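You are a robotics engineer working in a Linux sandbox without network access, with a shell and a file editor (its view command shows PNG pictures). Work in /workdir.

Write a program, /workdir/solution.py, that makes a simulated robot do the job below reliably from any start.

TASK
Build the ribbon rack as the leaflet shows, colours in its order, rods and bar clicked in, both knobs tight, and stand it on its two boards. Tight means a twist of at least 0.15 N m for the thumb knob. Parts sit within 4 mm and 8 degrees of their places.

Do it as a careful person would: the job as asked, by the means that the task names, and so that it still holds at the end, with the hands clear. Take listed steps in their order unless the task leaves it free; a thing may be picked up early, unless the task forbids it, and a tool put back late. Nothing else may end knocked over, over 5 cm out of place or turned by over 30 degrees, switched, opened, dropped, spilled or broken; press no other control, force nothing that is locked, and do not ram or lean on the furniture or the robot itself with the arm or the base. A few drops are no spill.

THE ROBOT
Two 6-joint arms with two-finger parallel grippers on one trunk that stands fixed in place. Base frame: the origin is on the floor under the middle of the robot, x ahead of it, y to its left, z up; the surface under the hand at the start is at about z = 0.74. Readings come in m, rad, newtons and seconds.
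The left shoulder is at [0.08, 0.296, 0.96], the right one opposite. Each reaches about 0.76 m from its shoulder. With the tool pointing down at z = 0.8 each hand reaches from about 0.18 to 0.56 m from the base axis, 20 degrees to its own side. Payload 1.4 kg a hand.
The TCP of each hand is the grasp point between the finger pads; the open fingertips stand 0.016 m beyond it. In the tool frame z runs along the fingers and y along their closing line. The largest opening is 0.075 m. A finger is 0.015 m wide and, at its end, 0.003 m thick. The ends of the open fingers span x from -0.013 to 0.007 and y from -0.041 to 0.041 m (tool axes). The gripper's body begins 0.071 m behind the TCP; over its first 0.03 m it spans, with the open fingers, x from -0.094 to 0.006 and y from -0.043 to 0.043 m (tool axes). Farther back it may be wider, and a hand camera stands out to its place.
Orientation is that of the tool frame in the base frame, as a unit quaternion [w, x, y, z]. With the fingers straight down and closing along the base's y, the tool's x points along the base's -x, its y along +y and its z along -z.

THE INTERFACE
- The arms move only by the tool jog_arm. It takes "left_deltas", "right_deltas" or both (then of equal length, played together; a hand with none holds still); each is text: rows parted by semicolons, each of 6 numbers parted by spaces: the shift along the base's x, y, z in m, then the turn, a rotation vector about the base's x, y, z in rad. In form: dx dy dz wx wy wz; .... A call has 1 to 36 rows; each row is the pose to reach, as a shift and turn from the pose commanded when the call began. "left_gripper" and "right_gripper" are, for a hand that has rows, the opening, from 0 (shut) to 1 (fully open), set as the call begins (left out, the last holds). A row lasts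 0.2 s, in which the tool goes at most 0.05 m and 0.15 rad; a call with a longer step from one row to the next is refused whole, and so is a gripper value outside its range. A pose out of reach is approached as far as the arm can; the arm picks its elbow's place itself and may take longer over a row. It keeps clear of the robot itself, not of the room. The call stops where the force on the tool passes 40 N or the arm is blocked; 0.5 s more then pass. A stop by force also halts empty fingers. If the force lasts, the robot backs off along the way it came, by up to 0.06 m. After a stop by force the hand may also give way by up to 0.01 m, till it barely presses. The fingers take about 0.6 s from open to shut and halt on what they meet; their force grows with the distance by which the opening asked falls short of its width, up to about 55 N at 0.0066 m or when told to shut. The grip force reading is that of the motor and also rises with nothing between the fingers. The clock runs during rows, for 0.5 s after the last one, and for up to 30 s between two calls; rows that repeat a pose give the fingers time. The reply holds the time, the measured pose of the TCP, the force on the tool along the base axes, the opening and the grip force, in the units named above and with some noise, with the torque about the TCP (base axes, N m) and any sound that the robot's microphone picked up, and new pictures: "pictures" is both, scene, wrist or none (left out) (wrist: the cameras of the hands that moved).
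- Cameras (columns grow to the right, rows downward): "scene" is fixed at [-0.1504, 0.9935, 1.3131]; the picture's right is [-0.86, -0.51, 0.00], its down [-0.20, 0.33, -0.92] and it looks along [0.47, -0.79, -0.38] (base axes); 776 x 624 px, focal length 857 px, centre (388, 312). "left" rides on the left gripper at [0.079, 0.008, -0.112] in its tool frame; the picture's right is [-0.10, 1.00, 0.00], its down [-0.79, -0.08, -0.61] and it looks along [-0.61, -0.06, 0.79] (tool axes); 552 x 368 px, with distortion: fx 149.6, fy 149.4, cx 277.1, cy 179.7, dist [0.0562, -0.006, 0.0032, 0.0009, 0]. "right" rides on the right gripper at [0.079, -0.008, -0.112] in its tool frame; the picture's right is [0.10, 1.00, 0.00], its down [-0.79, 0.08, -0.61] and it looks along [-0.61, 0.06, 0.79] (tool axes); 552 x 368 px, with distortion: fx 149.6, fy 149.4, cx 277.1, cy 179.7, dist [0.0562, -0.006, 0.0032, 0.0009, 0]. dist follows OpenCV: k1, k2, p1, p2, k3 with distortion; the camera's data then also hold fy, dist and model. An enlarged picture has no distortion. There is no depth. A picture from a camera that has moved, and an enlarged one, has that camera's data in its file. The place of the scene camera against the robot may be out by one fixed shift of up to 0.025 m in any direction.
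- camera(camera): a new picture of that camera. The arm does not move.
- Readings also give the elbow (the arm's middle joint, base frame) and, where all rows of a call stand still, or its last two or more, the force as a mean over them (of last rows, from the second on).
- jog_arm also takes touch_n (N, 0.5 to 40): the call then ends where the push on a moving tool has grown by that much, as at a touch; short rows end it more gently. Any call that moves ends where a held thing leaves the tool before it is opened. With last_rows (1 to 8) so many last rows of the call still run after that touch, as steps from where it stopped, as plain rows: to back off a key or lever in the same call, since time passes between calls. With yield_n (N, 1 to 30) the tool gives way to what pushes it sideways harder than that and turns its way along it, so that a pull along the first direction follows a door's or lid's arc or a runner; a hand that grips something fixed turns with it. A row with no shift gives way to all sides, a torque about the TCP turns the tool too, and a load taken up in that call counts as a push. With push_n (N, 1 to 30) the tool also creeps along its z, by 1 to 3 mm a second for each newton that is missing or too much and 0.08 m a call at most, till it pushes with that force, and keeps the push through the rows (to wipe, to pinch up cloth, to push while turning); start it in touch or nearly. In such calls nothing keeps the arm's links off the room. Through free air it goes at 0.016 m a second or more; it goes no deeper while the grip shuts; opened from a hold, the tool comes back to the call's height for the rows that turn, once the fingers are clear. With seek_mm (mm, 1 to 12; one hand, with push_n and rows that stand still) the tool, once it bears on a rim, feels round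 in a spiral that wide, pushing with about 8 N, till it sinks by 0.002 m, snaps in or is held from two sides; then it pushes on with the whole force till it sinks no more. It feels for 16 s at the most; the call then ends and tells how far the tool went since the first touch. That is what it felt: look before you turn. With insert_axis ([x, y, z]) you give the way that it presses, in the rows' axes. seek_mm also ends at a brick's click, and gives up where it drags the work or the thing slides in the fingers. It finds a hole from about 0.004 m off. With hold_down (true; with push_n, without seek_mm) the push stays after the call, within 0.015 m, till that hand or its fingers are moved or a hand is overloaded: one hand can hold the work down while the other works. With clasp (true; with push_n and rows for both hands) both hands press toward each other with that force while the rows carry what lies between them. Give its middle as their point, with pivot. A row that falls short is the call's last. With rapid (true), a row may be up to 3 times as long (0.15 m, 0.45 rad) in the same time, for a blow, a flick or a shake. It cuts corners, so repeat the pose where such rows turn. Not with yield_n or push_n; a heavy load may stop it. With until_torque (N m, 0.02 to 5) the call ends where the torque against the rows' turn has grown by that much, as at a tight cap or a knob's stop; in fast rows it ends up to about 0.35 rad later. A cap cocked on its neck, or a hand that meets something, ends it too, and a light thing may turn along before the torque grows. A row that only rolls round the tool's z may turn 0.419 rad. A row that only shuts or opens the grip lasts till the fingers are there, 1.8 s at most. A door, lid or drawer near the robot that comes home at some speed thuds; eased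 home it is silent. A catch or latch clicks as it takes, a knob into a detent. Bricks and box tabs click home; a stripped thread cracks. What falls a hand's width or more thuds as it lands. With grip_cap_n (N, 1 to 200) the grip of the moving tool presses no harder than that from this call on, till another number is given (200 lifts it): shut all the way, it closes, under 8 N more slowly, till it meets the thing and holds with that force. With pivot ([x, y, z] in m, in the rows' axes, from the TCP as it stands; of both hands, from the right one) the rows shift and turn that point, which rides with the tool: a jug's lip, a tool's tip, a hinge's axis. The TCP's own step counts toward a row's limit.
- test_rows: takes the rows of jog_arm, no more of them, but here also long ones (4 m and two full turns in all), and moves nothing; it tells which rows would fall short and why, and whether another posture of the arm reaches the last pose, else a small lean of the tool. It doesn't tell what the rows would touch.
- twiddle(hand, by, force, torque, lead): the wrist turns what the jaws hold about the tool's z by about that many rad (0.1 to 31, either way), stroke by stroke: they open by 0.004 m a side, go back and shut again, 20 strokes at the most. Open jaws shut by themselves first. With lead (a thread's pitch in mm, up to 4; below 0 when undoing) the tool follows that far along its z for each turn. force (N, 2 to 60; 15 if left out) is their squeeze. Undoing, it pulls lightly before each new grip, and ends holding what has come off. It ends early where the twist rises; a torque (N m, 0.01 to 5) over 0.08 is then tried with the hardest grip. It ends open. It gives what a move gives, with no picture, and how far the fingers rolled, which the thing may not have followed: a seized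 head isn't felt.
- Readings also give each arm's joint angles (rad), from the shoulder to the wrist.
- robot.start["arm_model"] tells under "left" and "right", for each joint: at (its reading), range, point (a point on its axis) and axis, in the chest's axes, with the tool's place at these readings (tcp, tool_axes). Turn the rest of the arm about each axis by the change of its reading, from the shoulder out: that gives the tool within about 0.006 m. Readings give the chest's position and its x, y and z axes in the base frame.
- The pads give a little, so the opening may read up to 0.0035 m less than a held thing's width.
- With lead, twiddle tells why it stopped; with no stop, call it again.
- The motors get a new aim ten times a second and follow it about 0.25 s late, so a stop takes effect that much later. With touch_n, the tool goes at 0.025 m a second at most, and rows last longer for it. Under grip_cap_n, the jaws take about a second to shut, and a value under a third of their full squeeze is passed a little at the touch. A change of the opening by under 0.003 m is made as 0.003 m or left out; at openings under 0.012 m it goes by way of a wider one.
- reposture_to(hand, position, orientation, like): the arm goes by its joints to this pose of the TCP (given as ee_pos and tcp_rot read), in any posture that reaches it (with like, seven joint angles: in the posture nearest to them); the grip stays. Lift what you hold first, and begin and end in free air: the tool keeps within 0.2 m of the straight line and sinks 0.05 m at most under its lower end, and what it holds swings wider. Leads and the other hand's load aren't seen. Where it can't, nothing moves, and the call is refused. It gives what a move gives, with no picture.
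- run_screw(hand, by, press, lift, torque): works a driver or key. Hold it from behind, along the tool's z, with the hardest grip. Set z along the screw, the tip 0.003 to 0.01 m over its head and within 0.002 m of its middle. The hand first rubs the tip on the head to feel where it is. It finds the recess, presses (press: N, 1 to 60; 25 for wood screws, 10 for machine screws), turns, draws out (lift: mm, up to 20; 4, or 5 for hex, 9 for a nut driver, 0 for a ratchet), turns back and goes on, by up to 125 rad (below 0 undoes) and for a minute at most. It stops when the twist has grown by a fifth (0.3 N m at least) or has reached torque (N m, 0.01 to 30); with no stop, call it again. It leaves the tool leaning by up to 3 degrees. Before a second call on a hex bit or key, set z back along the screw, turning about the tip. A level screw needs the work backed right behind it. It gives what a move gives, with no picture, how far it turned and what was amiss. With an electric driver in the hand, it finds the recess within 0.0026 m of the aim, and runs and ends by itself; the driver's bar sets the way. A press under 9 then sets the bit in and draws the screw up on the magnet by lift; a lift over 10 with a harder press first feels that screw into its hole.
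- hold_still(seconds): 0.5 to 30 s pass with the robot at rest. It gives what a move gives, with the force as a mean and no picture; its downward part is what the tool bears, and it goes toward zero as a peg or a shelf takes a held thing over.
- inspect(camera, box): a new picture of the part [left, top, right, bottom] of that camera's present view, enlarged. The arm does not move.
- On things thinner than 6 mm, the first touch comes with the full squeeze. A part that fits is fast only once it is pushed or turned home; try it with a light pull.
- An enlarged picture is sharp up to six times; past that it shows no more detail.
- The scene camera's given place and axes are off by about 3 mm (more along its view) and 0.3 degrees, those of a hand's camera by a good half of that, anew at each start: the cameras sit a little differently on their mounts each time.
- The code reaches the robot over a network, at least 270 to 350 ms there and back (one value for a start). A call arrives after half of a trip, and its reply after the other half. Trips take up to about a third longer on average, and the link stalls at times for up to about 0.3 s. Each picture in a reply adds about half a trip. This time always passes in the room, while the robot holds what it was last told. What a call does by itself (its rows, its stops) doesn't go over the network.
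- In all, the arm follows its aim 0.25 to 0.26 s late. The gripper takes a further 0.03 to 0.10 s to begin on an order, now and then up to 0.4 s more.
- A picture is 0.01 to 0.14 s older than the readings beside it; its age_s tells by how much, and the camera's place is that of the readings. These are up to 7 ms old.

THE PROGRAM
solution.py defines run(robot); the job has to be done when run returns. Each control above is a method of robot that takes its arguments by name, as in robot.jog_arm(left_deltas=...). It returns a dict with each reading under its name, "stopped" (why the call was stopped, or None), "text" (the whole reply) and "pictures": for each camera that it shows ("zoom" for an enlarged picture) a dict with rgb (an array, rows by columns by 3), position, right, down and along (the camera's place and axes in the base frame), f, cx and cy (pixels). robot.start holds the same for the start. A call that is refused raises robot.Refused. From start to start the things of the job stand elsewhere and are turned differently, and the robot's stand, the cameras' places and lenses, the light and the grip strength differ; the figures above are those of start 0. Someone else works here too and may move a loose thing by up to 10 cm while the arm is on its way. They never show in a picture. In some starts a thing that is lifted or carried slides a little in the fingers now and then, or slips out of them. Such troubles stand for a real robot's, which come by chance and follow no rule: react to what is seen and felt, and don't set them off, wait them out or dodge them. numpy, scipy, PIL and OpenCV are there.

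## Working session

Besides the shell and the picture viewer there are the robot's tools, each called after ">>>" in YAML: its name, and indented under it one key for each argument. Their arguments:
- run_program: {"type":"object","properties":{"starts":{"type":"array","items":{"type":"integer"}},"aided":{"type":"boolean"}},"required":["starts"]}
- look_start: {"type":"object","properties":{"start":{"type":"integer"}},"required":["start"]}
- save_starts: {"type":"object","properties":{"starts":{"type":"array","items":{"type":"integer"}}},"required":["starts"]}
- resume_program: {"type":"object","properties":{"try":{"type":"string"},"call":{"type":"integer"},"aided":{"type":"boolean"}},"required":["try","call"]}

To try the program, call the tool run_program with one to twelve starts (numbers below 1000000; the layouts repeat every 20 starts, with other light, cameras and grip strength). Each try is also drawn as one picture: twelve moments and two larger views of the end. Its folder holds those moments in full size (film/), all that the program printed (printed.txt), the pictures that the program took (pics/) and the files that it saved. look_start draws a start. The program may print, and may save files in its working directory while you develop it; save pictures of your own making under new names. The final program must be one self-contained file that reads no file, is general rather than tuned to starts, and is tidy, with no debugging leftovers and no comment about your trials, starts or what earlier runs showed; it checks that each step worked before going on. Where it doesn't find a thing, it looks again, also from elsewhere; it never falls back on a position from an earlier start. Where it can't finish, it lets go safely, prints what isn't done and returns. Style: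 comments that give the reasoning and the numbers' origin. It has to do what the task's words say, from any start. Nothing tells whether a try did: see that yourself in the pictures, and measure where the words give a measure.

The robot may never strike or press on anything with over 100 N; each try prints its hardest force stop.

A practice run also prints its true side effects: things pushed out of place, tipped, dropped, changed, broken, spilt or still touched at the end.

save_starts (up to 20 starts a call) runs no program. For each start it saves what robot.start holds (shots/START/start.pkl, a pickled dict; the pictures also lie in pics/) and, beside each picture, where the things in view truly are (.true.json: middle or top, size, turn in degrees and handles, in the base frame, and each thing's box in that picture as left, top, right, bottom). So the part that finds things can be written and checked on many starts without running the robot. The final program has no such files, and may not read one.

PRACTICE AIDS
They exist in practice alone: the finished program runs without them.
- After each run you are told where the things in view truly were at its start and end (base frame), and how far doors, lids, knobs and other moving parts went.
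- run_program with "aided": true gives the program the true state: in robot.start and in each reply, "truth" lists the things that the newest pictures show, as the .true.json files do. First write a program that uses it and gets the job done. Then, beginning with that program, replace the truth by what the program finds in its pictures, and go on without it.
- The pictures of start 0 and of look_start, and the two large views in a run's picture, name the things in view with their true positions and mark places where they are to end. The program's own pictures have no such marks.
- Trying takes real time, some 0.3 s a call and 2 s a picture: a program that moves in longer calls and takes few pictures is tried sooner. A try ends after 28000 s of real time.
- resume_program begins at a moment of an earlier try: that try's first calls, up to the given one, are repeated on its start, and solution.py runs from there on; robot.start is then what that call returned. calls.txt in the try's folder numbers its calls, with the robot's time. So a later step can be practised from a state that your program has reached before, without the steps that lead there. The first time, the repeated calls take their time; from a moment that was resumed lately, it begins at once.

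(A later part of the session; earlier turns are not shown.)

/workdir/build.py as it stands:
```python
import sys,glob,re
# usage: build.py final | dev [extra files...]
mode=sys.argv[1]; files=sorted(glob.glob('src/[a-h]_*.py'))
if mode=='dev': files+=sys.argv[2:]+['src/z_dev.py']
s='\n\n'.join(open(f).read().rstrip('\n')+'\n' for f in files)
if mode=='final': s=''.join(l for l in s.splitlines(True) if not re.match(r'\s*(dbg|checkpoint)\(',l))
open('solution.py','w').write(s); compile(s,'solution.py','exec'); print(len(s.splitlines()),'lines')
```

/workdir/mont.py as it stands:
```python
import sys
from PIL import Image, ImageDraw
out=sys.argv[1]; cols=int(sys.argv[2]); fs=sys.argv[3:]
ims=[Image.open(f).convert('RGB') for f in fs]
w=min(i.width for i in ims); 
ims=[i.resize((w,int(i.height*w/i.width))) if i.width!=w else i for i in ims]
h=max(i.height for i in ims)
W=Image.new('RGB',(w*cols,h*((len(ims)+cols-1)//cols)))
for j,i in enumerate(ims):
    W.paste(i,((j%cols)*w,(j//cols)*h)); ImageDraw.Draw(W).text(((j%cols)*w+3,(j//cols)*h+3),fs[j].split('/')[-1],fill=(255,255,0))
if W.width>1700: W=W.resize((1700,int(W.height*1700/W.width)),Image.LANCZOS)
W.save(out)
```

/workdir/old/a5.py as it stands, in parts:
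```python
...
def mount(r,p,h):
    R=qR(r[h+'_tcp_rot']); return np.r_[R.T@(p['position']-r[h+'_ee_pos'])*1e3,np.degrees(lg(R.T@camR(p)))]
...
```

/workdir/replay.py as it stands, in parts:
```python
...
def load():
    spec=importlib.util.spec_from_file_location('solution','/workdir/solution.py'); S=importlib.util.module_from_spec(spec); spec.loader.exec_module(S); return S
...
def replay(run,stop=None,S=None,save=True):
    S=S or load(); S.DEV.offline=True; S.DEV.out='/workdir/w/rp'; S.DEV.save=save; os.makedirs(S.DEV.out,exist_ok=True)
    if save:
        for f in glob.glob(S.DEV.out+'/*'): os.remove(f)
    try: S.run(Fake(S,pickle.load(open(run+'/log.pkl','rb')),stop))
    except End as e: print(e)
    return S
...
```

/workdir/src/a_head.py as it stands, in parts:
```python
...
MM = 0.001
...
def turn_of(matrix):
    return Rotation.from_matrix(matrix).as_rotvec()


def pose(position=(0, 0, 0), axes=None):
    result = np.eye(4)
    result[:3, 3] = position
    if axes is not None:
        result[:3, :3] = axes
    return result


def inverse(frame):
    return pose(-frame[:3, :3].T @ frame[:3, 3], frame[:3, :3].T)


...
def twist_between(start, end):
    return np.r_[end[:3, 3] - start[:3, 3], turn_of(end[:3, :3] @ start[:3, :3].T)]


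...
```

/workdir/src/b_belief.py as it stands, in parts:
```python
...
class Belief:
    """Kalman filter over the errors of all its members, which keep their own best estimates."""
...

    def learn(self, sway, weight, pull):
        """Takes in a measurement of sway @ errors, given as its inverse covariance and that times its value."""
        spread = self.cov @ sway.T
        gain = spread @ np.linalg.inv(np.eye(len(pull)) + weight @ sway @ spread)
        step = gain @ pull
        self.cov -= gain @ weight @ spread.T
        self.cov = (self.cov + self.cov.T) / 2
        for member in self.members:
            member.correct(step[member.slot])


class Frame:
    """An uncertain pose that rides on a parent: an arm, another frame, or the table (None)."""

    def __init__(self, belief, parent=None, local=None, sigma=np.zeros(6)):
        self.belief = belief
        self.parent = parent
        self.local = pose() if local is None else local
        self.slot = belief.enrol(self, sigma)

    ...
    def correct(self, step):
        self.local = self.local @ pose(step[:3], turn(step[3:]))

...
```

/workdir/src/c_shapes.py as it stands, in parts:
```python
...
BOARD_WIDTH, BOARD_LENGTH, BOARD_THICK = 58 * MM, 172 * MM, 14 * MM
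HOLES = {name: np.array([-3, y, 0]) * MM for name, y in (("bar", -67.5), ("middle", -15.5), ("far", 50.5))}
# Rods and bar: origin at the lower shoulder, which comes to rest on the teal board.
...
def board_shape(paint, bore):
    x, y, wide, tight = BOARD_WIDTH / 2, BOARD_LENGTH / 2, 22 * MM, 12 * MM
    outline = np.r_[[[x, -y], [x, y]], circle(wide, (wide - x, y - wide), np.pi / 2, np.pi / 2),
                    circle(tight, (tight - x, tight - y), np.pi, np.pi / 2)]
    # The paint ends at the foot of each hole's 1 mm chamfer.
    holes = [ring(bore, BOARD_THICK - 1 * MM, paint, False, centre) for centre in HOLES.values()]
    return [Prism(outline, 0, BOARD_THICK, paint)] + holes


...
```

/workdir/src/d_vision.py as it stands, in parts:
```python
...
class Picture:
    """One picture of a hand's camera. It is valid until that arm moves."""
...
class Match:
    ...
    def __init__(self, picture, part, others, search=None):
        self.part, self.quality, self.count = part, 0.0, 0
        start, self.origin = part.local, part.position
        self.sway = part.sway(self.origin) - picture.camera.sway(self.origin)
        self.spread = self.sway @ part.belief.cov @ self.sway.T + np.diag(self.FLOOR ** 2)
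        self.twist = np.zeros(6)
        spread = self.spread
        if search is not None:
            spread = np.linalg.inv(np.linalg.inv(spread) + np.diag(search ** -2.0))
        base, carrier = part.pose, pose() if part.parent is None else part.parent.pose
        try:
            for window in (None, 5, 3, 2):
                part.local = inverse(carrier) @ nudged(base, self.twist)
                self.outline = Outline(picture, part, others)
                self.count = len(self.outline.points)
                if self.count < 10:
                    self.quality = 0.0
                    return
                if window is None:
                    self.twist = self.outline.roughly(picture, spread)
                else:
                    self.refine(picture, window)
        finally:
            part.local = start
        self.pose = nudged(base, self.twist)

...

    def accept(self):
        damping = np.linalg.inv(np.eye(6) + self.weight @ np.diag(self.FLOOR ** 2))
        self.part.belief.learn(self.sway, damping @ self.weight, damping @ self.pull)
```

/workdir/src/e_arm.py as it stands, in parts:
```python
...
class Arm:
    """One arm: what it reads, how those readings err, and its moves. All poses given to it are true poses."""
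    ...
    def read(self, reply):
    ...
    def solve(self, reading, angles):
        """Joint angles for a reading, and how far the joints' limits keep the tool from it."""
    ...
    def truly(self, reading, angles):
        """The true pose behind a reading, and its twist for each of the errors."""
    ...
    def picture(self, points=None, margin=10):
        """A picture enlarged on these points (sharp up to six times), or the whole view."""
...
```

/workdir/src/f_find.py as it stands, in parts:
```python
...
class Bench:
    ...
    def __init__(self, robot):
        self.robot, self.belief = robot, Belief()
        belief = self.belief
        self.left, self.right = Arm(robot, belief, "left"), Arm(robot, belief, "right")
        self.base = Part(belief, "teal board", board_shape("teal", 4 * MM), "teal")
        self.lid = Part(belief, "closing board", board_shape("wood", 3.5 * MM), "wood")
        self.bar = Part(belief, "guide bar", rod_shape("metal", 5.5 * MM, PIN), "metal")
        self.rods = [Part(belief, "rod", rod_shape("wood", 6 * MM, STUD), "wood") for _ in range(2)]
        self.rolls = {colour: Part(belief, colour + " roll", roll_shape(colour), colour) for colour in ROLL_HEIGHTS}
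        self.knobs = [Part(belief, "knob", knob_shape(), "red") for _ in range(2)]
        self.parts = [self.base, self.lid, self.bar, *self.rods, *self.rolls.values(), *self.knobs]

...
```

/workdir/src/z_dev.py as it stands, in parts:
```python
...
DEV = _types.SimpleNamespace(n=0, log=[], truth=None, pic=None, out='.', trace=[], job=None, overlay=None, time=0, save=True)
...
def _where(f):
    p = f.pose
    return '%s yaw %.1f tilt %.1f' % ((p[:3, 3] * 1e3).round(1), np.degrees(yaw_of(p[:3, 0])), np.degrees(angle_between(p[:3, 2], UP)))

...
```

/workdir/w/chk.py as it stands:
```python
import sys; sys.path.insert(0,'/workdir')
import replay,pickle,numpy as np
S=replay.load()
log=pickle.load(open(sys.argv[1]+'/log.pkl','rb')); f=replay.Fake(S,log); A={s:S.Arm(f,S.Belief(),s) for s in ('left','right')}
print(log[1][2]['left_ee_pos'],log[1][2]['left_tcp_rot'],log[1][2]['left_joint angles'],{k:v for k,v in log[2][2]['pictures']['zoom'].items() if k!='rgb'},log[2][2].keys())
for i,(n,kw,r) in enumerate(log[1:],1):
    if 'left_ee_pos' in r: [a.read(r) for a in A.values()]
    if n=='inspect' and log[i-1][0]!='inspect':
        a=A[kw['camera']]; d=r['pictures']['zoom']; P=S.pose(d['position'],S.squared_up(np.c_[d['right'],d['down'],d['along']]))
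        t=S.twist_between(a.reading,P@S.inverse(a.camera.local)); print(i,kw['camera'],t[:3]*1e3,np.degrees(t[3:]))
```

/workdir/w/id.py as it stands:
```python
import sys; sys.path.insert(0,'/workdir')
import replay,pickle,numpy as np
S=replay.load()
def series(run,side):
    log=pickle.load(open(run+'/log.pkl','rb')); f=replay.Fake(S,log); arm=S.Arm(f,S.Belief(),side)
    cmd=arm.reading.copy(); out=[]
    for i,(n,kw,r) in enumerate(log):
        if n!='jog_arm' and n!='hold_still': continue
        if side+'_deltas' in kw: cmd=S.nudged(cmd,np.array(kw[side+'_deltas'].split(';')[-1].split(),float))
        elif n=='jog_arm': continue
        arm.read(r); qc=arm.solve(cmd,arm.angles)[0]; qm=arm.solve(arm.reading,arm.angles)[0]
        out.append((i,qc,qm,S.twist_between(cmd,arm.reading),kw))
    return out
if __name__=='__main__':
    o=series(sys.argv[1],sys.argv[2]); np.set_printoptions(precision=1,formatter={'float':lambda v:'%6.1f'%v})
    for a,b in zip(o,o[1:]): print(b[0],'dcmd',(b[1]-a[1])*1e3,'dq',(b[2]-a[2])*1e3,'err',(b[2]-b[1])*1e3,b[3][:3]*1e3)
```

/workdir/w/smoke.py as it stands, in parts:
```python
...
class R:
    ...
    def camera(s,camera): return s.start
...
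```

```bash
cd /workdir && cat > w/bl.py <<'EOF'
import sys; sys.path.insert(0,'/workdir'); sys.path.insert(0,'/workdir/w')
import replay,pickle,numpy as np
from id import series
for run in sys.argv[1:]:
    S=replay.load(); R=[]
    def hook(m):
        if S.DEV.n<53 or m.part.name!='closing board': return
        arm=m._pic.camera.parent
        # true tool pose in the board's frame, placed with one fixed board pose
        T=S.inverse(m.part.pose)@arm.pose
        R.append((S.DEV.n,T,arm.reading.copy(),arm.solve(arm.reading,arm.angles)[0],arm,m.part))
    S.DEV.hooks=[hook]; replay.replay(run,S=S,save=False)
    arm,part=R[-1][4:6]; arm.errors[arm.REST]=0
    ser={o[0]+1:o for o in series(run,'right')}
    np.set_printoptions(formatter={'float':lambda v:'%5.1f'%v})
    E=[]
    for a,b in zip(R,R[1:]):
        pred,J=arm.truly(b[2],b[3]); e=S.twist_between(pred,part.pose@b[1]); eq=np.linalg.solve(J[:,:6],e)
        E.append(np.r_[b[3]-a[3],eq,e,b[3]-ser[b[0]][1],ser[b[0]][1]-ser[a[0]][1]])
    E=np.array(E)*1e3; E[:,6:18]-=E[:,6:18].mean(0)
    if run==sys.argv[1]:
        for e in E[:22]: print('dq',e[:6],'true-read',e[6:12],e[12:15],'read-cmd',e[18:24])
    print('sd twist',E[:,12:18].std(0))
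    for j in range(6):
        s=np.sign(E[:,j]); sc=np.sign(E[:,24+j]); print(j,'play %.2f res %.2f of %.2f'%(np.polyfit(s,E[:,6+j],1)[0],(E[:,6+j]-np.polyval(np.polyfit(s,E[:,6+j],1),s)).std(),E[:,6+j].std()),
            'fric',np.polyfit(sc,E[:,18+j],1),'res %.2f'%(E[:,18+j]-np.polyval(np.polyfit(sc,E[:,18+j],1),sc)).std())
EOF
python w/bl.py runs/009_start4 runs/009_start14
```

```text
calls 105 pics 45 cpu 4
dq [ 10.6  -2.0   0.9   5.5  -0.1   7.0] true-read [ -0.2   2.5  -3.4   2.4   2.2   0.8] [  0.5  -0.2  -0.1] read-cmd [-32.8 -943.2 1343.6 -626.3 195.7 -176.1]
dq [  0.8   0.4   5.7  -2.8   0.1   0.7] true-read [ -0.8   2.0  -2.9   1.9   2.0   0.2] [  0.6  -0.4  -0.0] read-cmd [-32.7 -943.9 1349.3 -629.1 196.3 -176.2]
dq [  1.0  -1.8  11.6   3.4  -0.6  -3.9] true-read [ -1.1   2.8  -4.9   4.1   1.7   0.1] [  0.7  -0.4   0.1] read-cmd [-33.2 -946.6 1360.9 -626.8 198.2 -171.1]
dq [ -1.6 -21.2  30.9  -6.6  -0.1  -2.2] true-read [ -0.5   3.4  -5.2   3.9   1.2   0.5] [  0.6  -0.1  -0.0] read-cmd [-34.2 -966.7 1391.8 -634.0 199.6 -173.3]
dq [-25.2  12.4 -20.5   2.9  -2.8 -26.3] true-read [  0.5   1.4  -2.6   2.2   0.7  -0.2] [  0.2   0.1   0.1] read-cmd [-44.5 -958.3 1371.3 -630.5 192.0 -184.0]
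dq [ -3.9  -5.5  14.9 -13.3   1.1   1.6] true-read [  1.5   0.6  -1.3   1.5  -0.2   0.2] [ -0.2   0.5   0.1] read-cmd [-45.5 -961.1 1386.2 -643.5 190.2 -187.5]
dq [-12.8  -6.4  12.6  -4.6  -0.7  -8.3] true-read [  1.2  -0.0  -0.4   0.7  -0.2  -0.4] [ -0.2   0.4   0.1] read-cmd [-52.6 -967.6 1398.8 -648.4 188.9 -190.5]
dq [  2.1  -1.0  -1.2   1.4   0.4   0.1] true-read [  0.0   0.0  -0.2  -0.2  -0.0  -0.5] [  0.1   0.0  -0.0] read-cmd [-51.8 -967.8 1397.6 -646.9 189.2 -191.7]
dq [-17.0  -9.3  -6.0   4.3  -0.5 -16.2] true-read [  1.1  -0.2  -0.0   0.3  -1.1  -0.1] [ -0.3   0.5  -0.0] read-cmd [-59.9 -968.7 1391.6 -642.6 181.6 -203.0]
dq [  2.0   0.4   0.1  -5.0  -0.1   0.4] true-read [  0.2  -0.4   0.6  -0.7  -0.5  -0.4] [ -0.1   0.1  -0.0] read-cmd [-58.5 -971.3 1391.8 -647.4 181.6 -203.2]
dq [  4.7  19.8  -0.9 -24.8   0.2   5.1] true-read [ -1.6   0.4   0.5  -1.2   0.2  -0.5] [  0.3  -0.6  -0.3] read-cmd [-57.8 -964.4 1390.9 -670.9 182.1 -201.8]
dq [  5.1   0.6   6.3  -6.4   0.7  20.6] true-read [ -1.8   0.1   0.6  -0.8  -0.2  -0.2] [  0.2  -0.6  -0.2] read-cmd [-52.8 -962.6 1397.2 -676.9 192.3 -195.4]
dq [ -3.8 -11.2   4.5   5.9  -0.6  -1.8] true-read [ -0.0  -0.4   0.5  -0.6  -1.4   0.3] [ -0.1   0.2   0.0] read-cmd [-54.2 -967.5 1401.7 -671.6 191.5 -195.0]
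dq [ -0.9   1.3  -2.9  -0.8   0.0  -0.1] true-read [  0.4  -1.2   1.6  -1.2  -1.6   0.1] [ -0.3   0.3   0.0] read-cmd [-55.5 -968.4 1398.8 -672.1 191.1 -195.3]
dq [  0.4  23.9 -37.1  17.4   0.9  13.8] true-read [  0.9  -1.2   2.2  -1.6  -1.4  -0.5] [ -0.5   0.4  -0.1] read-cmd [-50.5 -947.9 1361.6 -654.6 196.7 -198.1]
dq [ -1.6   5.0   2.6  -5.4   0.3   2.7] true-read [  1.1  -1.6   2.4  -1.9  -1.2  -0.6] [ -0.4   0.4   0.0] read-cmd [-52.4 -947.2 1364.3 -659.7 197.1 -195.9]
dq [  6.2  -0.7  -9.9  19.5  -0.2  10.9] true-read [ -1.4  -0.5   1.7  -1.7   0.8  -0.8] [  0.2  -0.7  -0.2] read-cmd [-50.8 -939.2 1354.4 -640.7 197.6 -189.9]
dq [ -2.5   1.6  -8.2  -1.5  -0.6  -9.4] true-read [ -0.5  -0.9   1.5  -1.5  -0.1   0.3] [  0.0  -0.2  -0.0] read-cmd [-51.3 -939.9 1346.2 -641.8 194.6 -188.5]
dq [ -0.8   6.5   0.0 -10.2  -0.3  -0.3] true-read [  0.1  -1.0   1.5  -1.5  -0.2   0.8] [ -0.1   0.1   0.0] read-cmd [-52.1 -938.7 1346.2 -651.6 194.3 -188.7]
dq [-10.1  18.6  -0.5 -17.4  -0.4 -11.4] true-read [  1.2  -1.7   1.9  -1.3  -0.1   0.7] [ -0.3   0.4   0.2] read-cmd [-56.2 -927.8 1345.7 -668.5 192.4 -193.7]
dq [ 13.3  -2.1  33.9 -27.7   1.4   9.3] true-read [ -1.8   0.2   0.3  -1.0   0.8  -0.7] [  0.5  -0.7  -0.1] read-cmd [-52.9 -934.6 1379.6 -695.9 190.4 -190.7]
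dq [  0.7  -0.4   2.0  -0.6   0.0   0.5] true-read [ -2.4  -0.1   0.5  -0.9   0.5  -0.7] [  0.4  -0.9  -0.1] read-cmd [-53.5 -935.4 1381.6 -696.4 190.7 -191.6]
sd twist [  0.4   0.4   0.1   1.1   0.6   1.2]
0 play -0.81 res 0.82 of 1.15 fric [  1.4 -50.1] res 8.06
1 play -0.54 res 1.30 of 1.40 fric [  5.9 -953.7] res 12.39
 ** On entry to DLASCL parameter number  4 had an illegal value
 ** On entry to DLASCL parameter number  4 had an illegal value
 ** On entry to DLASCL parameter number  4 had an illegal value
 ** On entry to DLASCL parameter number  4 had an illegal value
 ** On entry to DLASCL parameter number  5 had an illegal value
 ** On entry to DLASCL parameter number  4 had an illegal value
numpy/lib/_polynomial_impl.py:674: RuntimeWarning: invalid value encountered in divide
  lhs /= scale
Traceback (most recent call last):
  File "/workdir/w/bl.py", line 26, in <module>
    'fric',np.polyfit(sc,E[:,18+j],1),'res %.2f'%(E[:,18+j]-np.polyval(np.polyfit(sc,E[:,18+j],1),sc)).std())
           ~~~~~~~~~~^^^^^^^^^^^^^^^^
numpy.linalg.LinAlgError: SVD did not converge in Linear Least Squares
```

```bash
cd /workdir && sed -n '10,30p' runs/009_start4/trace.txt | sed 's/ F \[.*w 75.0//' | cut -c1-330; grep match runs/009_start14/trace.txt | head -18 | cut -c1-120; cd runs/009_start4; python ../../mont.py ../../w/m.png 3 v009.jpg v011.jpg v017.jpg pics/018_zoom.png v029.jpg pics/030_zoom.png
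```

```text
[6]     match teal board q 0.88 n 346 s 1.7 mm [ 14.2  13.8 -17. ] deg [0.1 4.1 3. ] f 684
[6]       took teal board [490.    9.9 740. ] yaw -106.7 tilt 0.0
[7]     match closing board q 0.83 n 336 s 1.5 mm [-1.1 -0.2  1.5] deg [-0.5  0.2  0.4] f 512
[7]     match closing board q 0.37 n 341 s 1.4 mm [-1.  -0.1  1.3] deg [-0.5  0.1  0.4] f 512
[7]       took closing board [ 383.6 -129.3  744.1] yaw -99.4 tilt 0.1
[8]   ~ jog_ r 19r [214.6 225.9 -94.6] 6.3°  -> [464.2 -49.  911.5] t11  right hand out of reach, approached as far as the arm can: row 9 (row 9: joint 4 at its end (1 is at the shoulder); short by 0.014 m and 0.0 rad)
[9]     match teal board q 0.16 n 330 s 4.9 mm [ -0.9 -13.5 -20.7] deg [-1.3  2.2 -0.7] f 435
[10]   ~ jog_ r 14r [ 52.5  93.7 -35.9] 39.9°  -> [469.4 -42.1 918.1] t13  right hand out of reach, approached as far as the arm can: row 1 (row 1: joint 4 at its end (1 is at the shoulder); short by 0.016 m and 0.087 rad)
[11]     match teal board q 0.73 n 375 s 2.8 mm [-5.5 14.7  9. ] deg [ 0.4 -0.4 -0.2] f 417
[11]       took teal board [498.6   7.  739.9] yaw -106.2 tilt 0.2
[12]   ~ jog_ r 14r [ 59.3  34.9 -41.2] 34.8°  -> [469.1 -41.8 914.3] t14  right hand out of reach, approached as far as the arm can: row 1 (row 1: joint 4 at its end (1 is at the shoulder); short by 0.012 m and 0.087 rad)
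[13]     match teal board q 0.79 n 368 s 0.9 mm [0.1 0.2 0.5] deg [ 0.1  0.  -0. ] f 404
[13]       took teal board [500.9   5.4 739.9] yaw -106.3 tilt 0.2
[14]   ~ jog_ r 11r [-16.8  57.5 -38.8] 20.1°  -> [450.6  15.5 879.2] t18  
[15]     match teal board q 0.63 n 375 s 1.2 mm [-1.1  1.1 -0.3] deg [ 0.1  0.  -0.2] f 391
[15]       took teal board [499.5   6.  739.9] yaw -106.1 tilt 0.2
[16]   ~ jog_ r 13r [ 60.1   9.9 -73.6] 28.7°  -> [463.8  15.1 842.4] t20  right hand out of reach, approached as far as the arm can: row 2 (row 2: the arm can't take that pose from this posture; short by 0.012 m and 0.07 rad)
[17]     match teal board q 0.07 n 313 s 4.2 mm [-1.8 -4.7 -1.7] deg [-0.2  0.  -0.1] f 367
[19]   ~ jog_ r 4r [ 2.3  1.7 98.7] 0.7°  -> [467.6  17.2 854.7] t22  right hand out of reach, approached as far as the arm can: row 1 (row 1: the arm can't take that pose from this posture; short by 0.021 m and 0.0 rad)
[20]   ~ jog_ r 14r [ -69.8 -144.9   56.8] 15.3°  -> [ 392.9 -130.6  909.4] t26  
[21]     match closing board q 0.85 n 240 s 0.8 mm [-0.1 -0.5 -0.7] deg [-0.1  0.  -0.1] f 355
[2]     match fingertips q 1.00 n 61 s 3.5 mm [-3.7  0.6  4.4] deg [ 0.1 -0.2 -0. ] f 661
[4]     match fingertips q 1.00 n 56 s 1.5 mm [-0.2 -0.  -0.2] deg [-0.1 -0.3  0.1] f 662
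[6]     match teal board q 0.84 n 313 s 0.9 mm [ 4.3  7.2 -7.1] deg [-1.5  1.2  1.1] f 491
[6]     match teal board q 0.27 n 313 s 0.7 mm [ 4.8  8.  -8.3] deg [-1.3  1.   1. ] f 491
[7]     match closing board q 0.84 n 194 s 0.5 mm [-0.9  0.3 -0.5] deg [-0.  -0.  -0.5] f 417
[7]     match closing board q 0.30 n 184 s 0.5 mm [-0.9  0.3 -0.4] deg [-0.  -0.1 -0.4] f 417
[9]     match teal board q 0.68 n 238 s 1.6 mm [1.7 4.2 2.3] deg [ 0.3 -0.4 -0. ] f 364
[11]     match teal board q 0.79 n 221 s 1.9 mm [-0.3  1.6  1.2] deg [-0.2 -0.5 -0. ] f 368
[13]     match teal board q 0.65 n 277 s 2.4 mm [ 0.5 -2.2  0.4] deg [ 0.   0.1 -0.4] f 352
[15]     match teal board q 0.70 n 286 s 1.7 mm [ 1.1  1.5 -0.5] deg [-0.1  0.2  0. ] f 373
[17]     match teal board q 0.66 n 241 s 1.8 mm [ 0.8 -1.5 -0.6] deg [-0.   0.1 -0.2] f 287
[21]     match closing board q 0.88 n 219 s 1.1 mm [-1.2 -1.   0.1] deg [-0.3  0.   0. ] f 365
[23]     match closing board q 0.71 n 257 s 1.8 mm [-0.2  1.5 -1. ] deg [ 0.2 -0.1  0.2] f 384
[25]     match closing board q 0.74 n 243 s 1.6 mm [-1.  -1.7 -0.6] deg [-0.2  0.  -0. ] f 342
[27]     match closing board q 0.75 n 209 s 1.3 mm [ 0.1  0.7 -0.6] deg [-0.1 -0.   0.2] f 368
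[29]     match closing board q 0.83 n 235 s 1.6 mm [-0.1 -1.3  0.6] deg [-0.2 -0.  -0.1] f 288
[33]     match closing board q 0.73 n 241 s 2.2 mm [-0.   1.2  0.4] deg [ 0.6 -0.1  0.2] f 314
[55]     match closing board q 0.81 n 147 s 0.4 mm [-0.   0.2 -0.1] deg [-0.1 -0.   0. ] f 314
```

View /workdir/w/m.png

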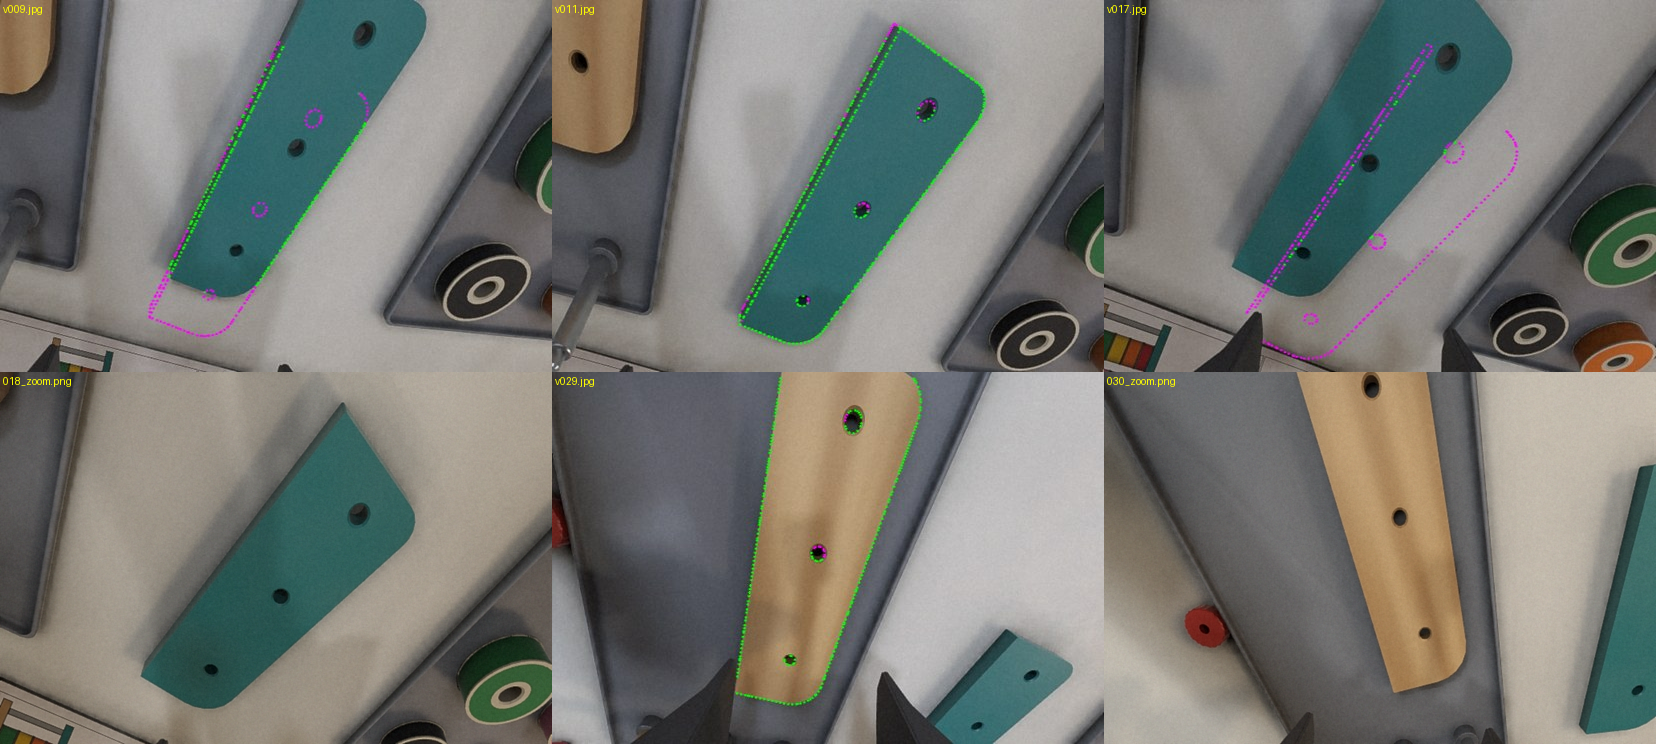

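```bash
cd /workdir && python - <<'EOF'
s=open('src/b_belief.py').read()
a=s.index("    def learn("); b=s.index("class Frame")
s=s[:a]+'''    def learn(self, observe):
        """Takes in a measurement. `observe` gives, at the present estimates, how the errors move the measured
        quantity, the measurement's inverse covariance, and that times what the estimates miss. First corrections are
        too large for one straight step, so it is repeated."""
        total = np.zeros(len(self.cov))
        for _ in range(3):
            sway, weight, pull = observe()
            spread = self.cov @ sway.T
            gain = spread @ np.linalg.inv(np.eye(len(pull)) + weight @ sway @ spread)
            step = gain @ (pull + weight @ sway @ total) - total
            total += step
            for member in self.members:
                member.correct(step[member.slot])
        self.cov -= gain @ weight @ spread.T
        self.cov = (self.cov + self.cov.T) / 2


'''+s[b:]
open('src/b_belief.py','w').write(s)
s=open('src/d_vision.py').read()
s=s.replace('''        self.part, self.quality, self.count = part, 0.0, 0
        start, self.origin = part.local, part.position
        self.sway = part.sway(self.origin) - picture.camera.sway(self.origin)
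        self.spread = self.sway @ part.belief.cov @ self.sway.T + np.diag(self.FLOOR ** 2)
''','''        self.part, self.camera, self.quality, self.count = part, picture.camera, 0.0, 0
        start, sway = part.local, self.sway()
        self.spread = sway @ part.belief.cov @ sway.T + np.diag(self.FLOOR ** 2)
''')
a=s.index("    def accept(self):")
s=s[:a]+'''    def sway(self):
        return self.part.sway(self.part.position) - self.camera.sway(self.part.position)

    def accept(self):
        # What was measured is the part's pose against the camera, so it moves along as the camera's is corrected.
        damping = np.linalg.inv(np.eye(6) + self.weight @ np.diag(self.FLOOR ** 2))
        weight, slope = damping @ self.weight, damping @ (self.pull - self.weight @ self.twist)
        from_base = inverse(self.camera.pose)

        def observe():
            change = self.camera.pose @ from_base
            back = np.kron(np.eye(2), change[:3, :3].T)
            return back @ self.sway(), weight, slope + weight @ back @ twist_between(self.part.pose, change @ self.pose)

        self.part.belief.learn(observe)
'''
open('src/d_vision.py','w').write(s)
s=open('src/c_shapes.py').read()
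s=s.replace('(("bar", -67.5), ("middle", -15.5), ("far", 50.5))','(("bar", -68), ("middle", -16), ("far", 50))').replace("22 * MM, 12 * MM\n    outline","24 * MM, 11.6 * MM\n    outline")
open('src/c_shapes.py','w').write(s)
s=open('src/f_find.py').read()
s=s.replace('board_shape("teal", 4 * MM)','board_shape("teal", 4.5 * MM)').replace('board_shape("wood", 3.5 * MM)','board_shape("wood", 4 * MM)')
open('src/f_find.py','w').write(s)
EOF
python build.py dev w/t2.py; cat > w/e1.py <<'EOF'
import sys; sys.path.insert(0,'/workdir')
import replay,numpy as np
for run in sys.argv[1:]:
    S=replay.load()
    def hook(m):
        a=m.camera.parent
        if S.DEV.n<34: print(S.DEV.n,m.part.name[:5],'q%.2f s%.1f'%(m.quality,m.surprise),m.twist[:3]*1e3,S._where(m.part),np.degrees(a.errors[:6]),a.errors[6:9]*1e3,np.degrees(a.errors[9:16]).round(1))
    S.DEV.hooks=[hook]; replay.replay(run,S=S)
EOF
python w/e1.py runs/009_start14 runs/009_start4 | cut -c1-220
```

```text
1038 lines
2 finge q1.00 s3.5 [-3.67  0.61  4.4 ] [299.6 220.3 989.7] yaw -179.9 tilt 168.3 [0. 0. 0. 0. 0. 0.] [0. 0. 0.] [0. 0. 0. 0. 0. 0. 0.]
4 finge q1.00 s1.5 [-0.17 -0.04 -0.24] [ 297.7 -220.7  989.4] yaw 179.8 tilt 168.2 [0. 0. 0. 0. 0. 0.] [0. 0. 0.] [0. 0. 0. 0. 0. 0. 0.]
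6 teal  q0.92 s0.8 [ 4.62  7.72 -7.88] [346.1   9.4 740. ] yaw -65.4 tilt 0.0 [-0.08 -0.4  -0.09 -0.8  -0.95  0.15] [-0.18 -0.27 -0.84] [ 0.1 -0.  -0.   0.   0.   0.   0. ]
7 closi q1.00 s0.2 [-0.91  0.28 -0.33] [ 313.7 -206.5  744. ] yaw -87.4 tilt 0.0 [-0.08 -0.41 -0.13 -0.73 -0.92  0.14] [-0.16 -0.27 -0.72] [ 0.1 -0.  -0.   0.   0.   0.   0. ]
9 teal  q0.82 s1.3 [2.12 3.06 3.04] [345.6  12.3 740.1] yaw -65.5 tilt 0.0 [-0.08 -0.35 -0.04 -0.81 -1.48  0.31] [-0.16 -0.36 -0.26] [-0.3 -0.3 -0.  -0.2  0.   0.  -0. ]
11 teal  q0.97 s1.5 [0.46 1.98 0.26] [344.3  13.9 740.1] yaw -65.5 tilt 0.0 [ 0.03 -0.31  0.09 -0.85 -1.71  0.48] [-0.13 -0.41 -0.18] [-0.5 -0.5  0.  -0.2  0.   0.   0. ]
13 teal  q0.93 s2.3 [ 0.06 -2.27  0.42] [345.7  11.4 740.1] yaw -65.8 tilt 0.1 [-0.1  -0.39 -0.29 -0.48 -1.39  0.55] [ 0.08 -0.35 -1.81] [-0.2 -0.6 -0.  -0.4 -0.1 -0.1  0.3]
15 teal  q0.86 s1.2 [ 1.    1.41 -0.17] [345.4  11.4 740.1] yaw -65.9 tilt 0.1 [-0.06 -0.55  0.43 -1.18 -1.36  0.65] [ 0.04 -0.3   0.81] [-0.2 -0.6 -0.  -0.4 -0.2 -0.3  0.3]
17 teal  q0.89 s1.4 [ 0.65 -1.16 -0.41] [346.3  10.1 740.1] yaw -66.1 tilt 0.1 [-0.17 -0.72  0.39 -1.15 -1.17  0.72] [ 0.18 -0.12  0.73] [-0.  -0.6 -0.  -0.6 -0.4 -0.3  0.3]
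21 closi q0.94 s0.7 [-0.29 -0.86 -0.25] [ 311.5 -205.9  743.9] yaw -88.3 tilt 0.0 [-0.28 -0.69  0.35 -1.07 -1.19  0.77] [ 0.3  -0.11  0.5 ] [ 0.  -0.7 -0.  -0.6 -0.4 -0.3  0.3]
23 closi q1.00 s1.8 [-0.06  1.46 -0.85] [ 310.9 -205.6  743.8] yaw -88.2 tilt 0.1 [-0.23 -0.75  0.43 -1.11 -1.17  0.86] [ 0.1  -0.19  0.91] [-0.  -0.7 -0.  -0.6 -0.4 -0.3  0.4]
25 closi q0.99 s1.4 [-0.92 -1.48 -0.2 ] [ 310.6 -207.1  743.8] yaw -88.7 tilt 0.1 [-0.48 -0.76  0.43 -0.99 -1.16  1.01] [ 0.31 -0.22  0.33] [ 0.  -0.8 -0.  -0.7 -0.4 -0.3  0.4]
27 closi q0.93 s1.0 [ 0.15  0.69 -0.28] [ 310.6 -206.9  743.8] yaw -88.6 tilt 0.1 [-0.42 -0.75  0.44 -1.08 -1.12  1.01] [ 0.2  -0.24  0.71] [ 0.1 -0.8 -0.  -0.7 -0.4 -0.4  0.5]
29 closi q0.93 s1.2 [ 0.18 -0.94  0.46] [ 310.8 -207.5  743.8] yaw -88.7 tilt 0.1 [-0.49 -0.7   0.39 -1.01 -1.03  1.01] [ 0.31 -0.18  0.46] [ 0.2 -0.9 -0.  -0.7 -0.4 -0.4  0.4]
33 closi q0.98 s1.8 [0.14 1.33 0.31] [ 310.5 -207.2  743.8] yaw -88.7 tilt 0.0 [-0.42 -0.68  0.49 -1.   -1.03  1.07] [ 0.24 -0.18  0.52] [ 0.1 -0.9 -0.  -0.6 -0.3 -0.5  0.5]
calls 105 pics 45 cpu 4
2 finge q0.95 s3.5 [-1.08  0.33  5.55] [300.9 219.9 989.3] yaw -179.9 tilt 168.2 [0. 0. 0. 0. 0. 0.] [0. 0. 0.] [0. 0. 0. 0. 0. 0. 0.]
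4 finge q1.00 s1.5 [-1.11  1.26  0.5 ] [ 299.6 -221.3  990.2] yaw 179.9 tilt 168.0 [0. 0. 0. 0. 0. 0.] [0. 0. 0.] [0. 0. 0. 0. 0. 0. 0.]
6 teal  q0.92 s1.6 [ 14.97  14.37 -17.86] [491.1  11.9 740. ] yaw -107.0 tilt 0.0 [ 0.2  -1.17 -0.33 -2.13  0.89 -0.34] [-0.62 -0.3  -2.17] [-0.  -0.1  0.   0.1  0.   0.  -0. ]
7 closi q0.99 s0.8 [-0.21  0.31  0.14] [ 381.8 -129.3  743.9] yaw -99.0 tilt 0.1 [ 0.19 -1.16 -0.28 -2.32  0.85 -0.32] [-0.64 -0.32 -2.46] [-0.  -0.1  0.   0.1  0.   0.  -0. ]
11 teal  q0.95 s2.3 [-5.72 12.05  7.39] [486.9  19.8 740.1] yaw -104.5 tilt 0.0 [-0.39 -0.2  -1.16 -2.48 -0.01 -3.38] [-0.2  -0.47 -2.85] [-0.1 -0.4 -0.  -0.3  0.1  0.  -0. ]
13 teal  q0.96 s2.0 [0.53 0.57 0.69] [486.8  20.5 740.1] yaw -104.4 tilt 0.1 [-0.27 -0.02 -1.11 -2.55  0.02 -3.32] [-0.12 -0.52 -2.39] [-0.1 -0.5 -0.  -0.3  0.2  0.1 -0. ]
15 teal  q0.89 s1.1 [-1.35  0.66 -0.66] [484.8  20.8 740. ] yaw -104.2 tilt 0.1 [-0.18 -0.03 -1.24 -2.21  0.07 -3.53] [-0.19 -0.52 -3.39] [-0.1 -0.5 -0.  -0.3  0.3  0.1 -0. ]
21 closi q1.00 s1.1 [ 0.63 -0.73 -0.59] [ 382.2 -128.6  744. ] yaw -96.3 tilt 0.1 [-0.37 -0.16 -1.15 -2.28  0.16 -3.65] [-0.42 -0.83 -3.01] [ 0.1 -0.6 -0.  -0.4  0.2  0.1  0. ]
23 closi q0.98 s2.8 [ 0.04  2.21 -0.31] [ 379.7 -126.7  744. ] yaw -96.1 tilt 0.1 [-0.02 -0.14 -0.93 -2.05  0.14 -3.33] [-0.25 -0.51 -3.42] [-0.1 -0.8 -0.  -0.4  0.4  0.2  0. ]
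25 closi q0.98 s1.7 [-0.58 -1.46  0.4 ] [ 379.8 -127.7  744.1] yaw -96.2 tilt 0.1 [-0.09 -0.17 -1.   -2.02  0.24 -3.36] [-0.34 -0.53 -4.11] [ 0.  -0.9 -0.  -0.5  0.3  0.1  0.2]
27 closi q0.94 s2.1 [ 2.24  1.22 -0.65] [ 380.6 -127.9  744. ] yaw -96.2 tilt 0.1 [-0.13 -0.08 -0.56 -2.66  0.27 -3.39] [-0.31 -0.58 -1.36] [ 0.1 -0.9 -0.  -0.5  0.2 -0.2  0.2]
29 closi q0.95 s1.2 [ 0.68 -0.61 -0.26] [ 381.2 -128.9  744. ] yaw -96.3 tilt 0.1 [-0.23 -0.14 -0.5  -2.76  0.41 -3.44] [-0.2  -0.53 -0.98] [ 0.2 -0.9 -0.  -0.6  0.1 -0.2  0.2]
33 closi q0.97 s2.3 [ 1.16  1.76 -0.61] [ 380.6 -127.   744. ] yaw -96.1 tilt 0.1 [-0.01 -0.13 -0.12 -3.15  0.33 -3.4 ] [-0.06 -0.43  0.45] [ 0.2 -1.  -0.  -0.6  0.1 -0.3  0.3]
calls 105 pics 45 cpu 8
```

```bash
cd /workdir && sed -i 's/and log\[i-1\]\[0\]!=.inspect.//; s/a.camera.local/a.mount/; /^print(log/d' w/chk.py && python w/chk.py runs/009_start4 | head -11; grep match w/rp/trace.txt | sed -n '7,12p'; python - <<'EOF'
import pickle
L=pickle.load(open('/workdir/runs/009_start4/log.pkl','rb'))
for i in (8,10,14,16,19): print(i,L[i][2]['right_joint angles'],L[i][2]['time'])
print(L[17][1],L[18][1],L[17][2]['text'],L[18][2]['text'][:200])
EOF
```

```text
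2 left [-0.18 -0.12  0.04] [0.05 0.03 0.07]
4 right [-0.75 -0.15 -0.14] [ 0.03 -0.07  0.06]
6 right [-0.75 -0.16 -0.14] [ 0.02 -0.07  0.06]
7 right [-0.75 -0.16 -0.14] [ 0.02 -0.07  0.06]
9 right [ -2.47  -1.15 -11.18] [-0.78  1.47  0.01]
11 right [-0.61 -0.63 -0.84] [-0.04  0.04 -0.07]
13 right [-0.01 -0.21  0.38] [ 0.13 -0.18 -0.03]
15 right [-0.55 -0.14 -0.21] [ 0.08 -0.15  0.05]
17 right [-4.11 -3.93 -9.39] [-1.05  1.45 -0.08]
18 right [ 0.5  -0.14  0.6 ] [ 0.14 -0.1  -0.07]
21 right [-0.05 -0.3   0.07] [ 0.03 -0.16 -0.07]
[9]     match teal board q 0.37 n 312 s 5.8 mm [ 13.5 -21.  -21.7] deg [-1.   2.  -0.5] f 435
[11]     match teal board q 0.95 n 380 s 2.3 mm [-5.7 12.   7.4] deg [ 0.4 -0.3 -0. ] f 417
[13]     match teal board q 0.96 n 367 s 2.0 mm [0.5 0.6 0.7] deg [ 0.2 -0.  -0. ] f 404
[15]     match teal board q 0.89 n 352 s 1.1 mm [-1.4  0.7 -0.7] deg [ 0.2 -0.  -0.1] f 391
[17]     match teal board q 0.07 n 404 s 4.9 mm [-2.1 -3.3 -2.7] deg [-0.1  0.2 -0.9] f 367
[21]     match closing board q 1.00 n 238 s 1.1 mm [ 0.6 -0.7 -0.6] deg [-0.1  0.  -0.2] f 355
8 [0.538, 1.098, 0.0, 0.414, 1.557, 1.651, 0.529] 11.2
10 [0.545, 1.079, 0.0, 0.417, 1.524, 1.651, 0.513] 12.9
14 [0.677, 0.885, 0.0, 0.944, 1.037, 1.649, 0.337] 18.0
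16 [0.651, 1.283, 0.0, 0.319, 1.403, 1.637, 0.407] 19.8
19 [0.649, 1.262, 0.0, 0.312, 1.403, 1.635, 0.407] 21.9
{'camera': 'right', 'box': [173, 24, 405, 179]} {'camera': 'right', 'box': [244, 99, 336, 161]} 2.45 times; it has an f, cx and cy of its own 6.04 times; it has an f, cx and cy of its own
```

```bash
cd /workdir && cat > w/tips.py <<'EOF'
import sys; sys.path.insert(0,'/workdir')
import replay,pickle,numpy as np
S=replay.load()
class R:
    def __init__(s,i): s.start=pickle.load(open(f'shots/{i}/start.pkl','rb'))
for side in ('left','right'):
    o=[];mo=[]
    for i in range(20):
        r=R(i); a=S.Arm(r,S.Belief(),side); d=r.start['pictures'][side]; p=S.Picture(d,a.camera,a.gains)
        # tips: the topmost dark pixel of each finger
        dark=(p.hsv[...,2]<.33*p.white); res=[]
        import cv2
        n,lab=cv2.connectedComponents(dark.astype(np.uint8)); m=lab==lab[290,276]
        for lo,hi in ((215,276),(290,350)):
            ys,xs=np.nonzero(m[140:200,lo:hi]); y=ys.min(); res+=[xs[ys<=y+1].mean()+lo,y+140]
        o.append(res+[d['f'],d['cx'],d['cy'],r.start[side+'_gripper_width']*1e3]); mo.append(np.r_[a.mount[:3,3]*1e3,np.degrees(S.turn_of(a.mount[:3,:3]))])
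    o=np.array(o); print(side,np.median(o,0),o.std(0),'sep',np.sort(o[:,2]-o[:,0]),'mount',np.mean(mo,0),np.std(mo,0))
EOF
python w/tips.py; python mont.py w/m.png 2 runs/009_start14/v002.jpg runs/009_start14/v004.jpg runs/009_start4/v002.jpg runs/009_start4/v004.jpg
```

```text
left [236.75 164.5  317.8  158.   149.6  277.1  179.7   75.  ] [4.94 5.66 2.76 5.66 0.   0.   0.   0.08] sep [53.66 77.83 78.8  79.   79.3  79.8  80.3  80.33 80.6  80.8  80.8  81.6  81.8  82.5  82.8  82.8  82.83 83.29 83.8  91.42] mount [  79.      7.76 -112.05  -28.42  -31.37   91.78] [0.28 0.26 0.16 0.07 0.08 0.07]
right [236.  157.  316.9 164.  149.6 277.1 179.7  75. ] [0.85 1.49 0.64 1.69 0.   0.   0.   0.08] sep [78.78 79.5  79.8  79.8  80.   80.09 80.29 80.3  80.53 80.62 80.67 81.   81.09 81.17 81.3  81.5  81.5  82.09 82.5  82.6 ] mount [  78.92   -7.66 -111.76  -30.54  -27.71   81.11] [0.3  0.31 0.16 0.07 0.07 0.06]
```

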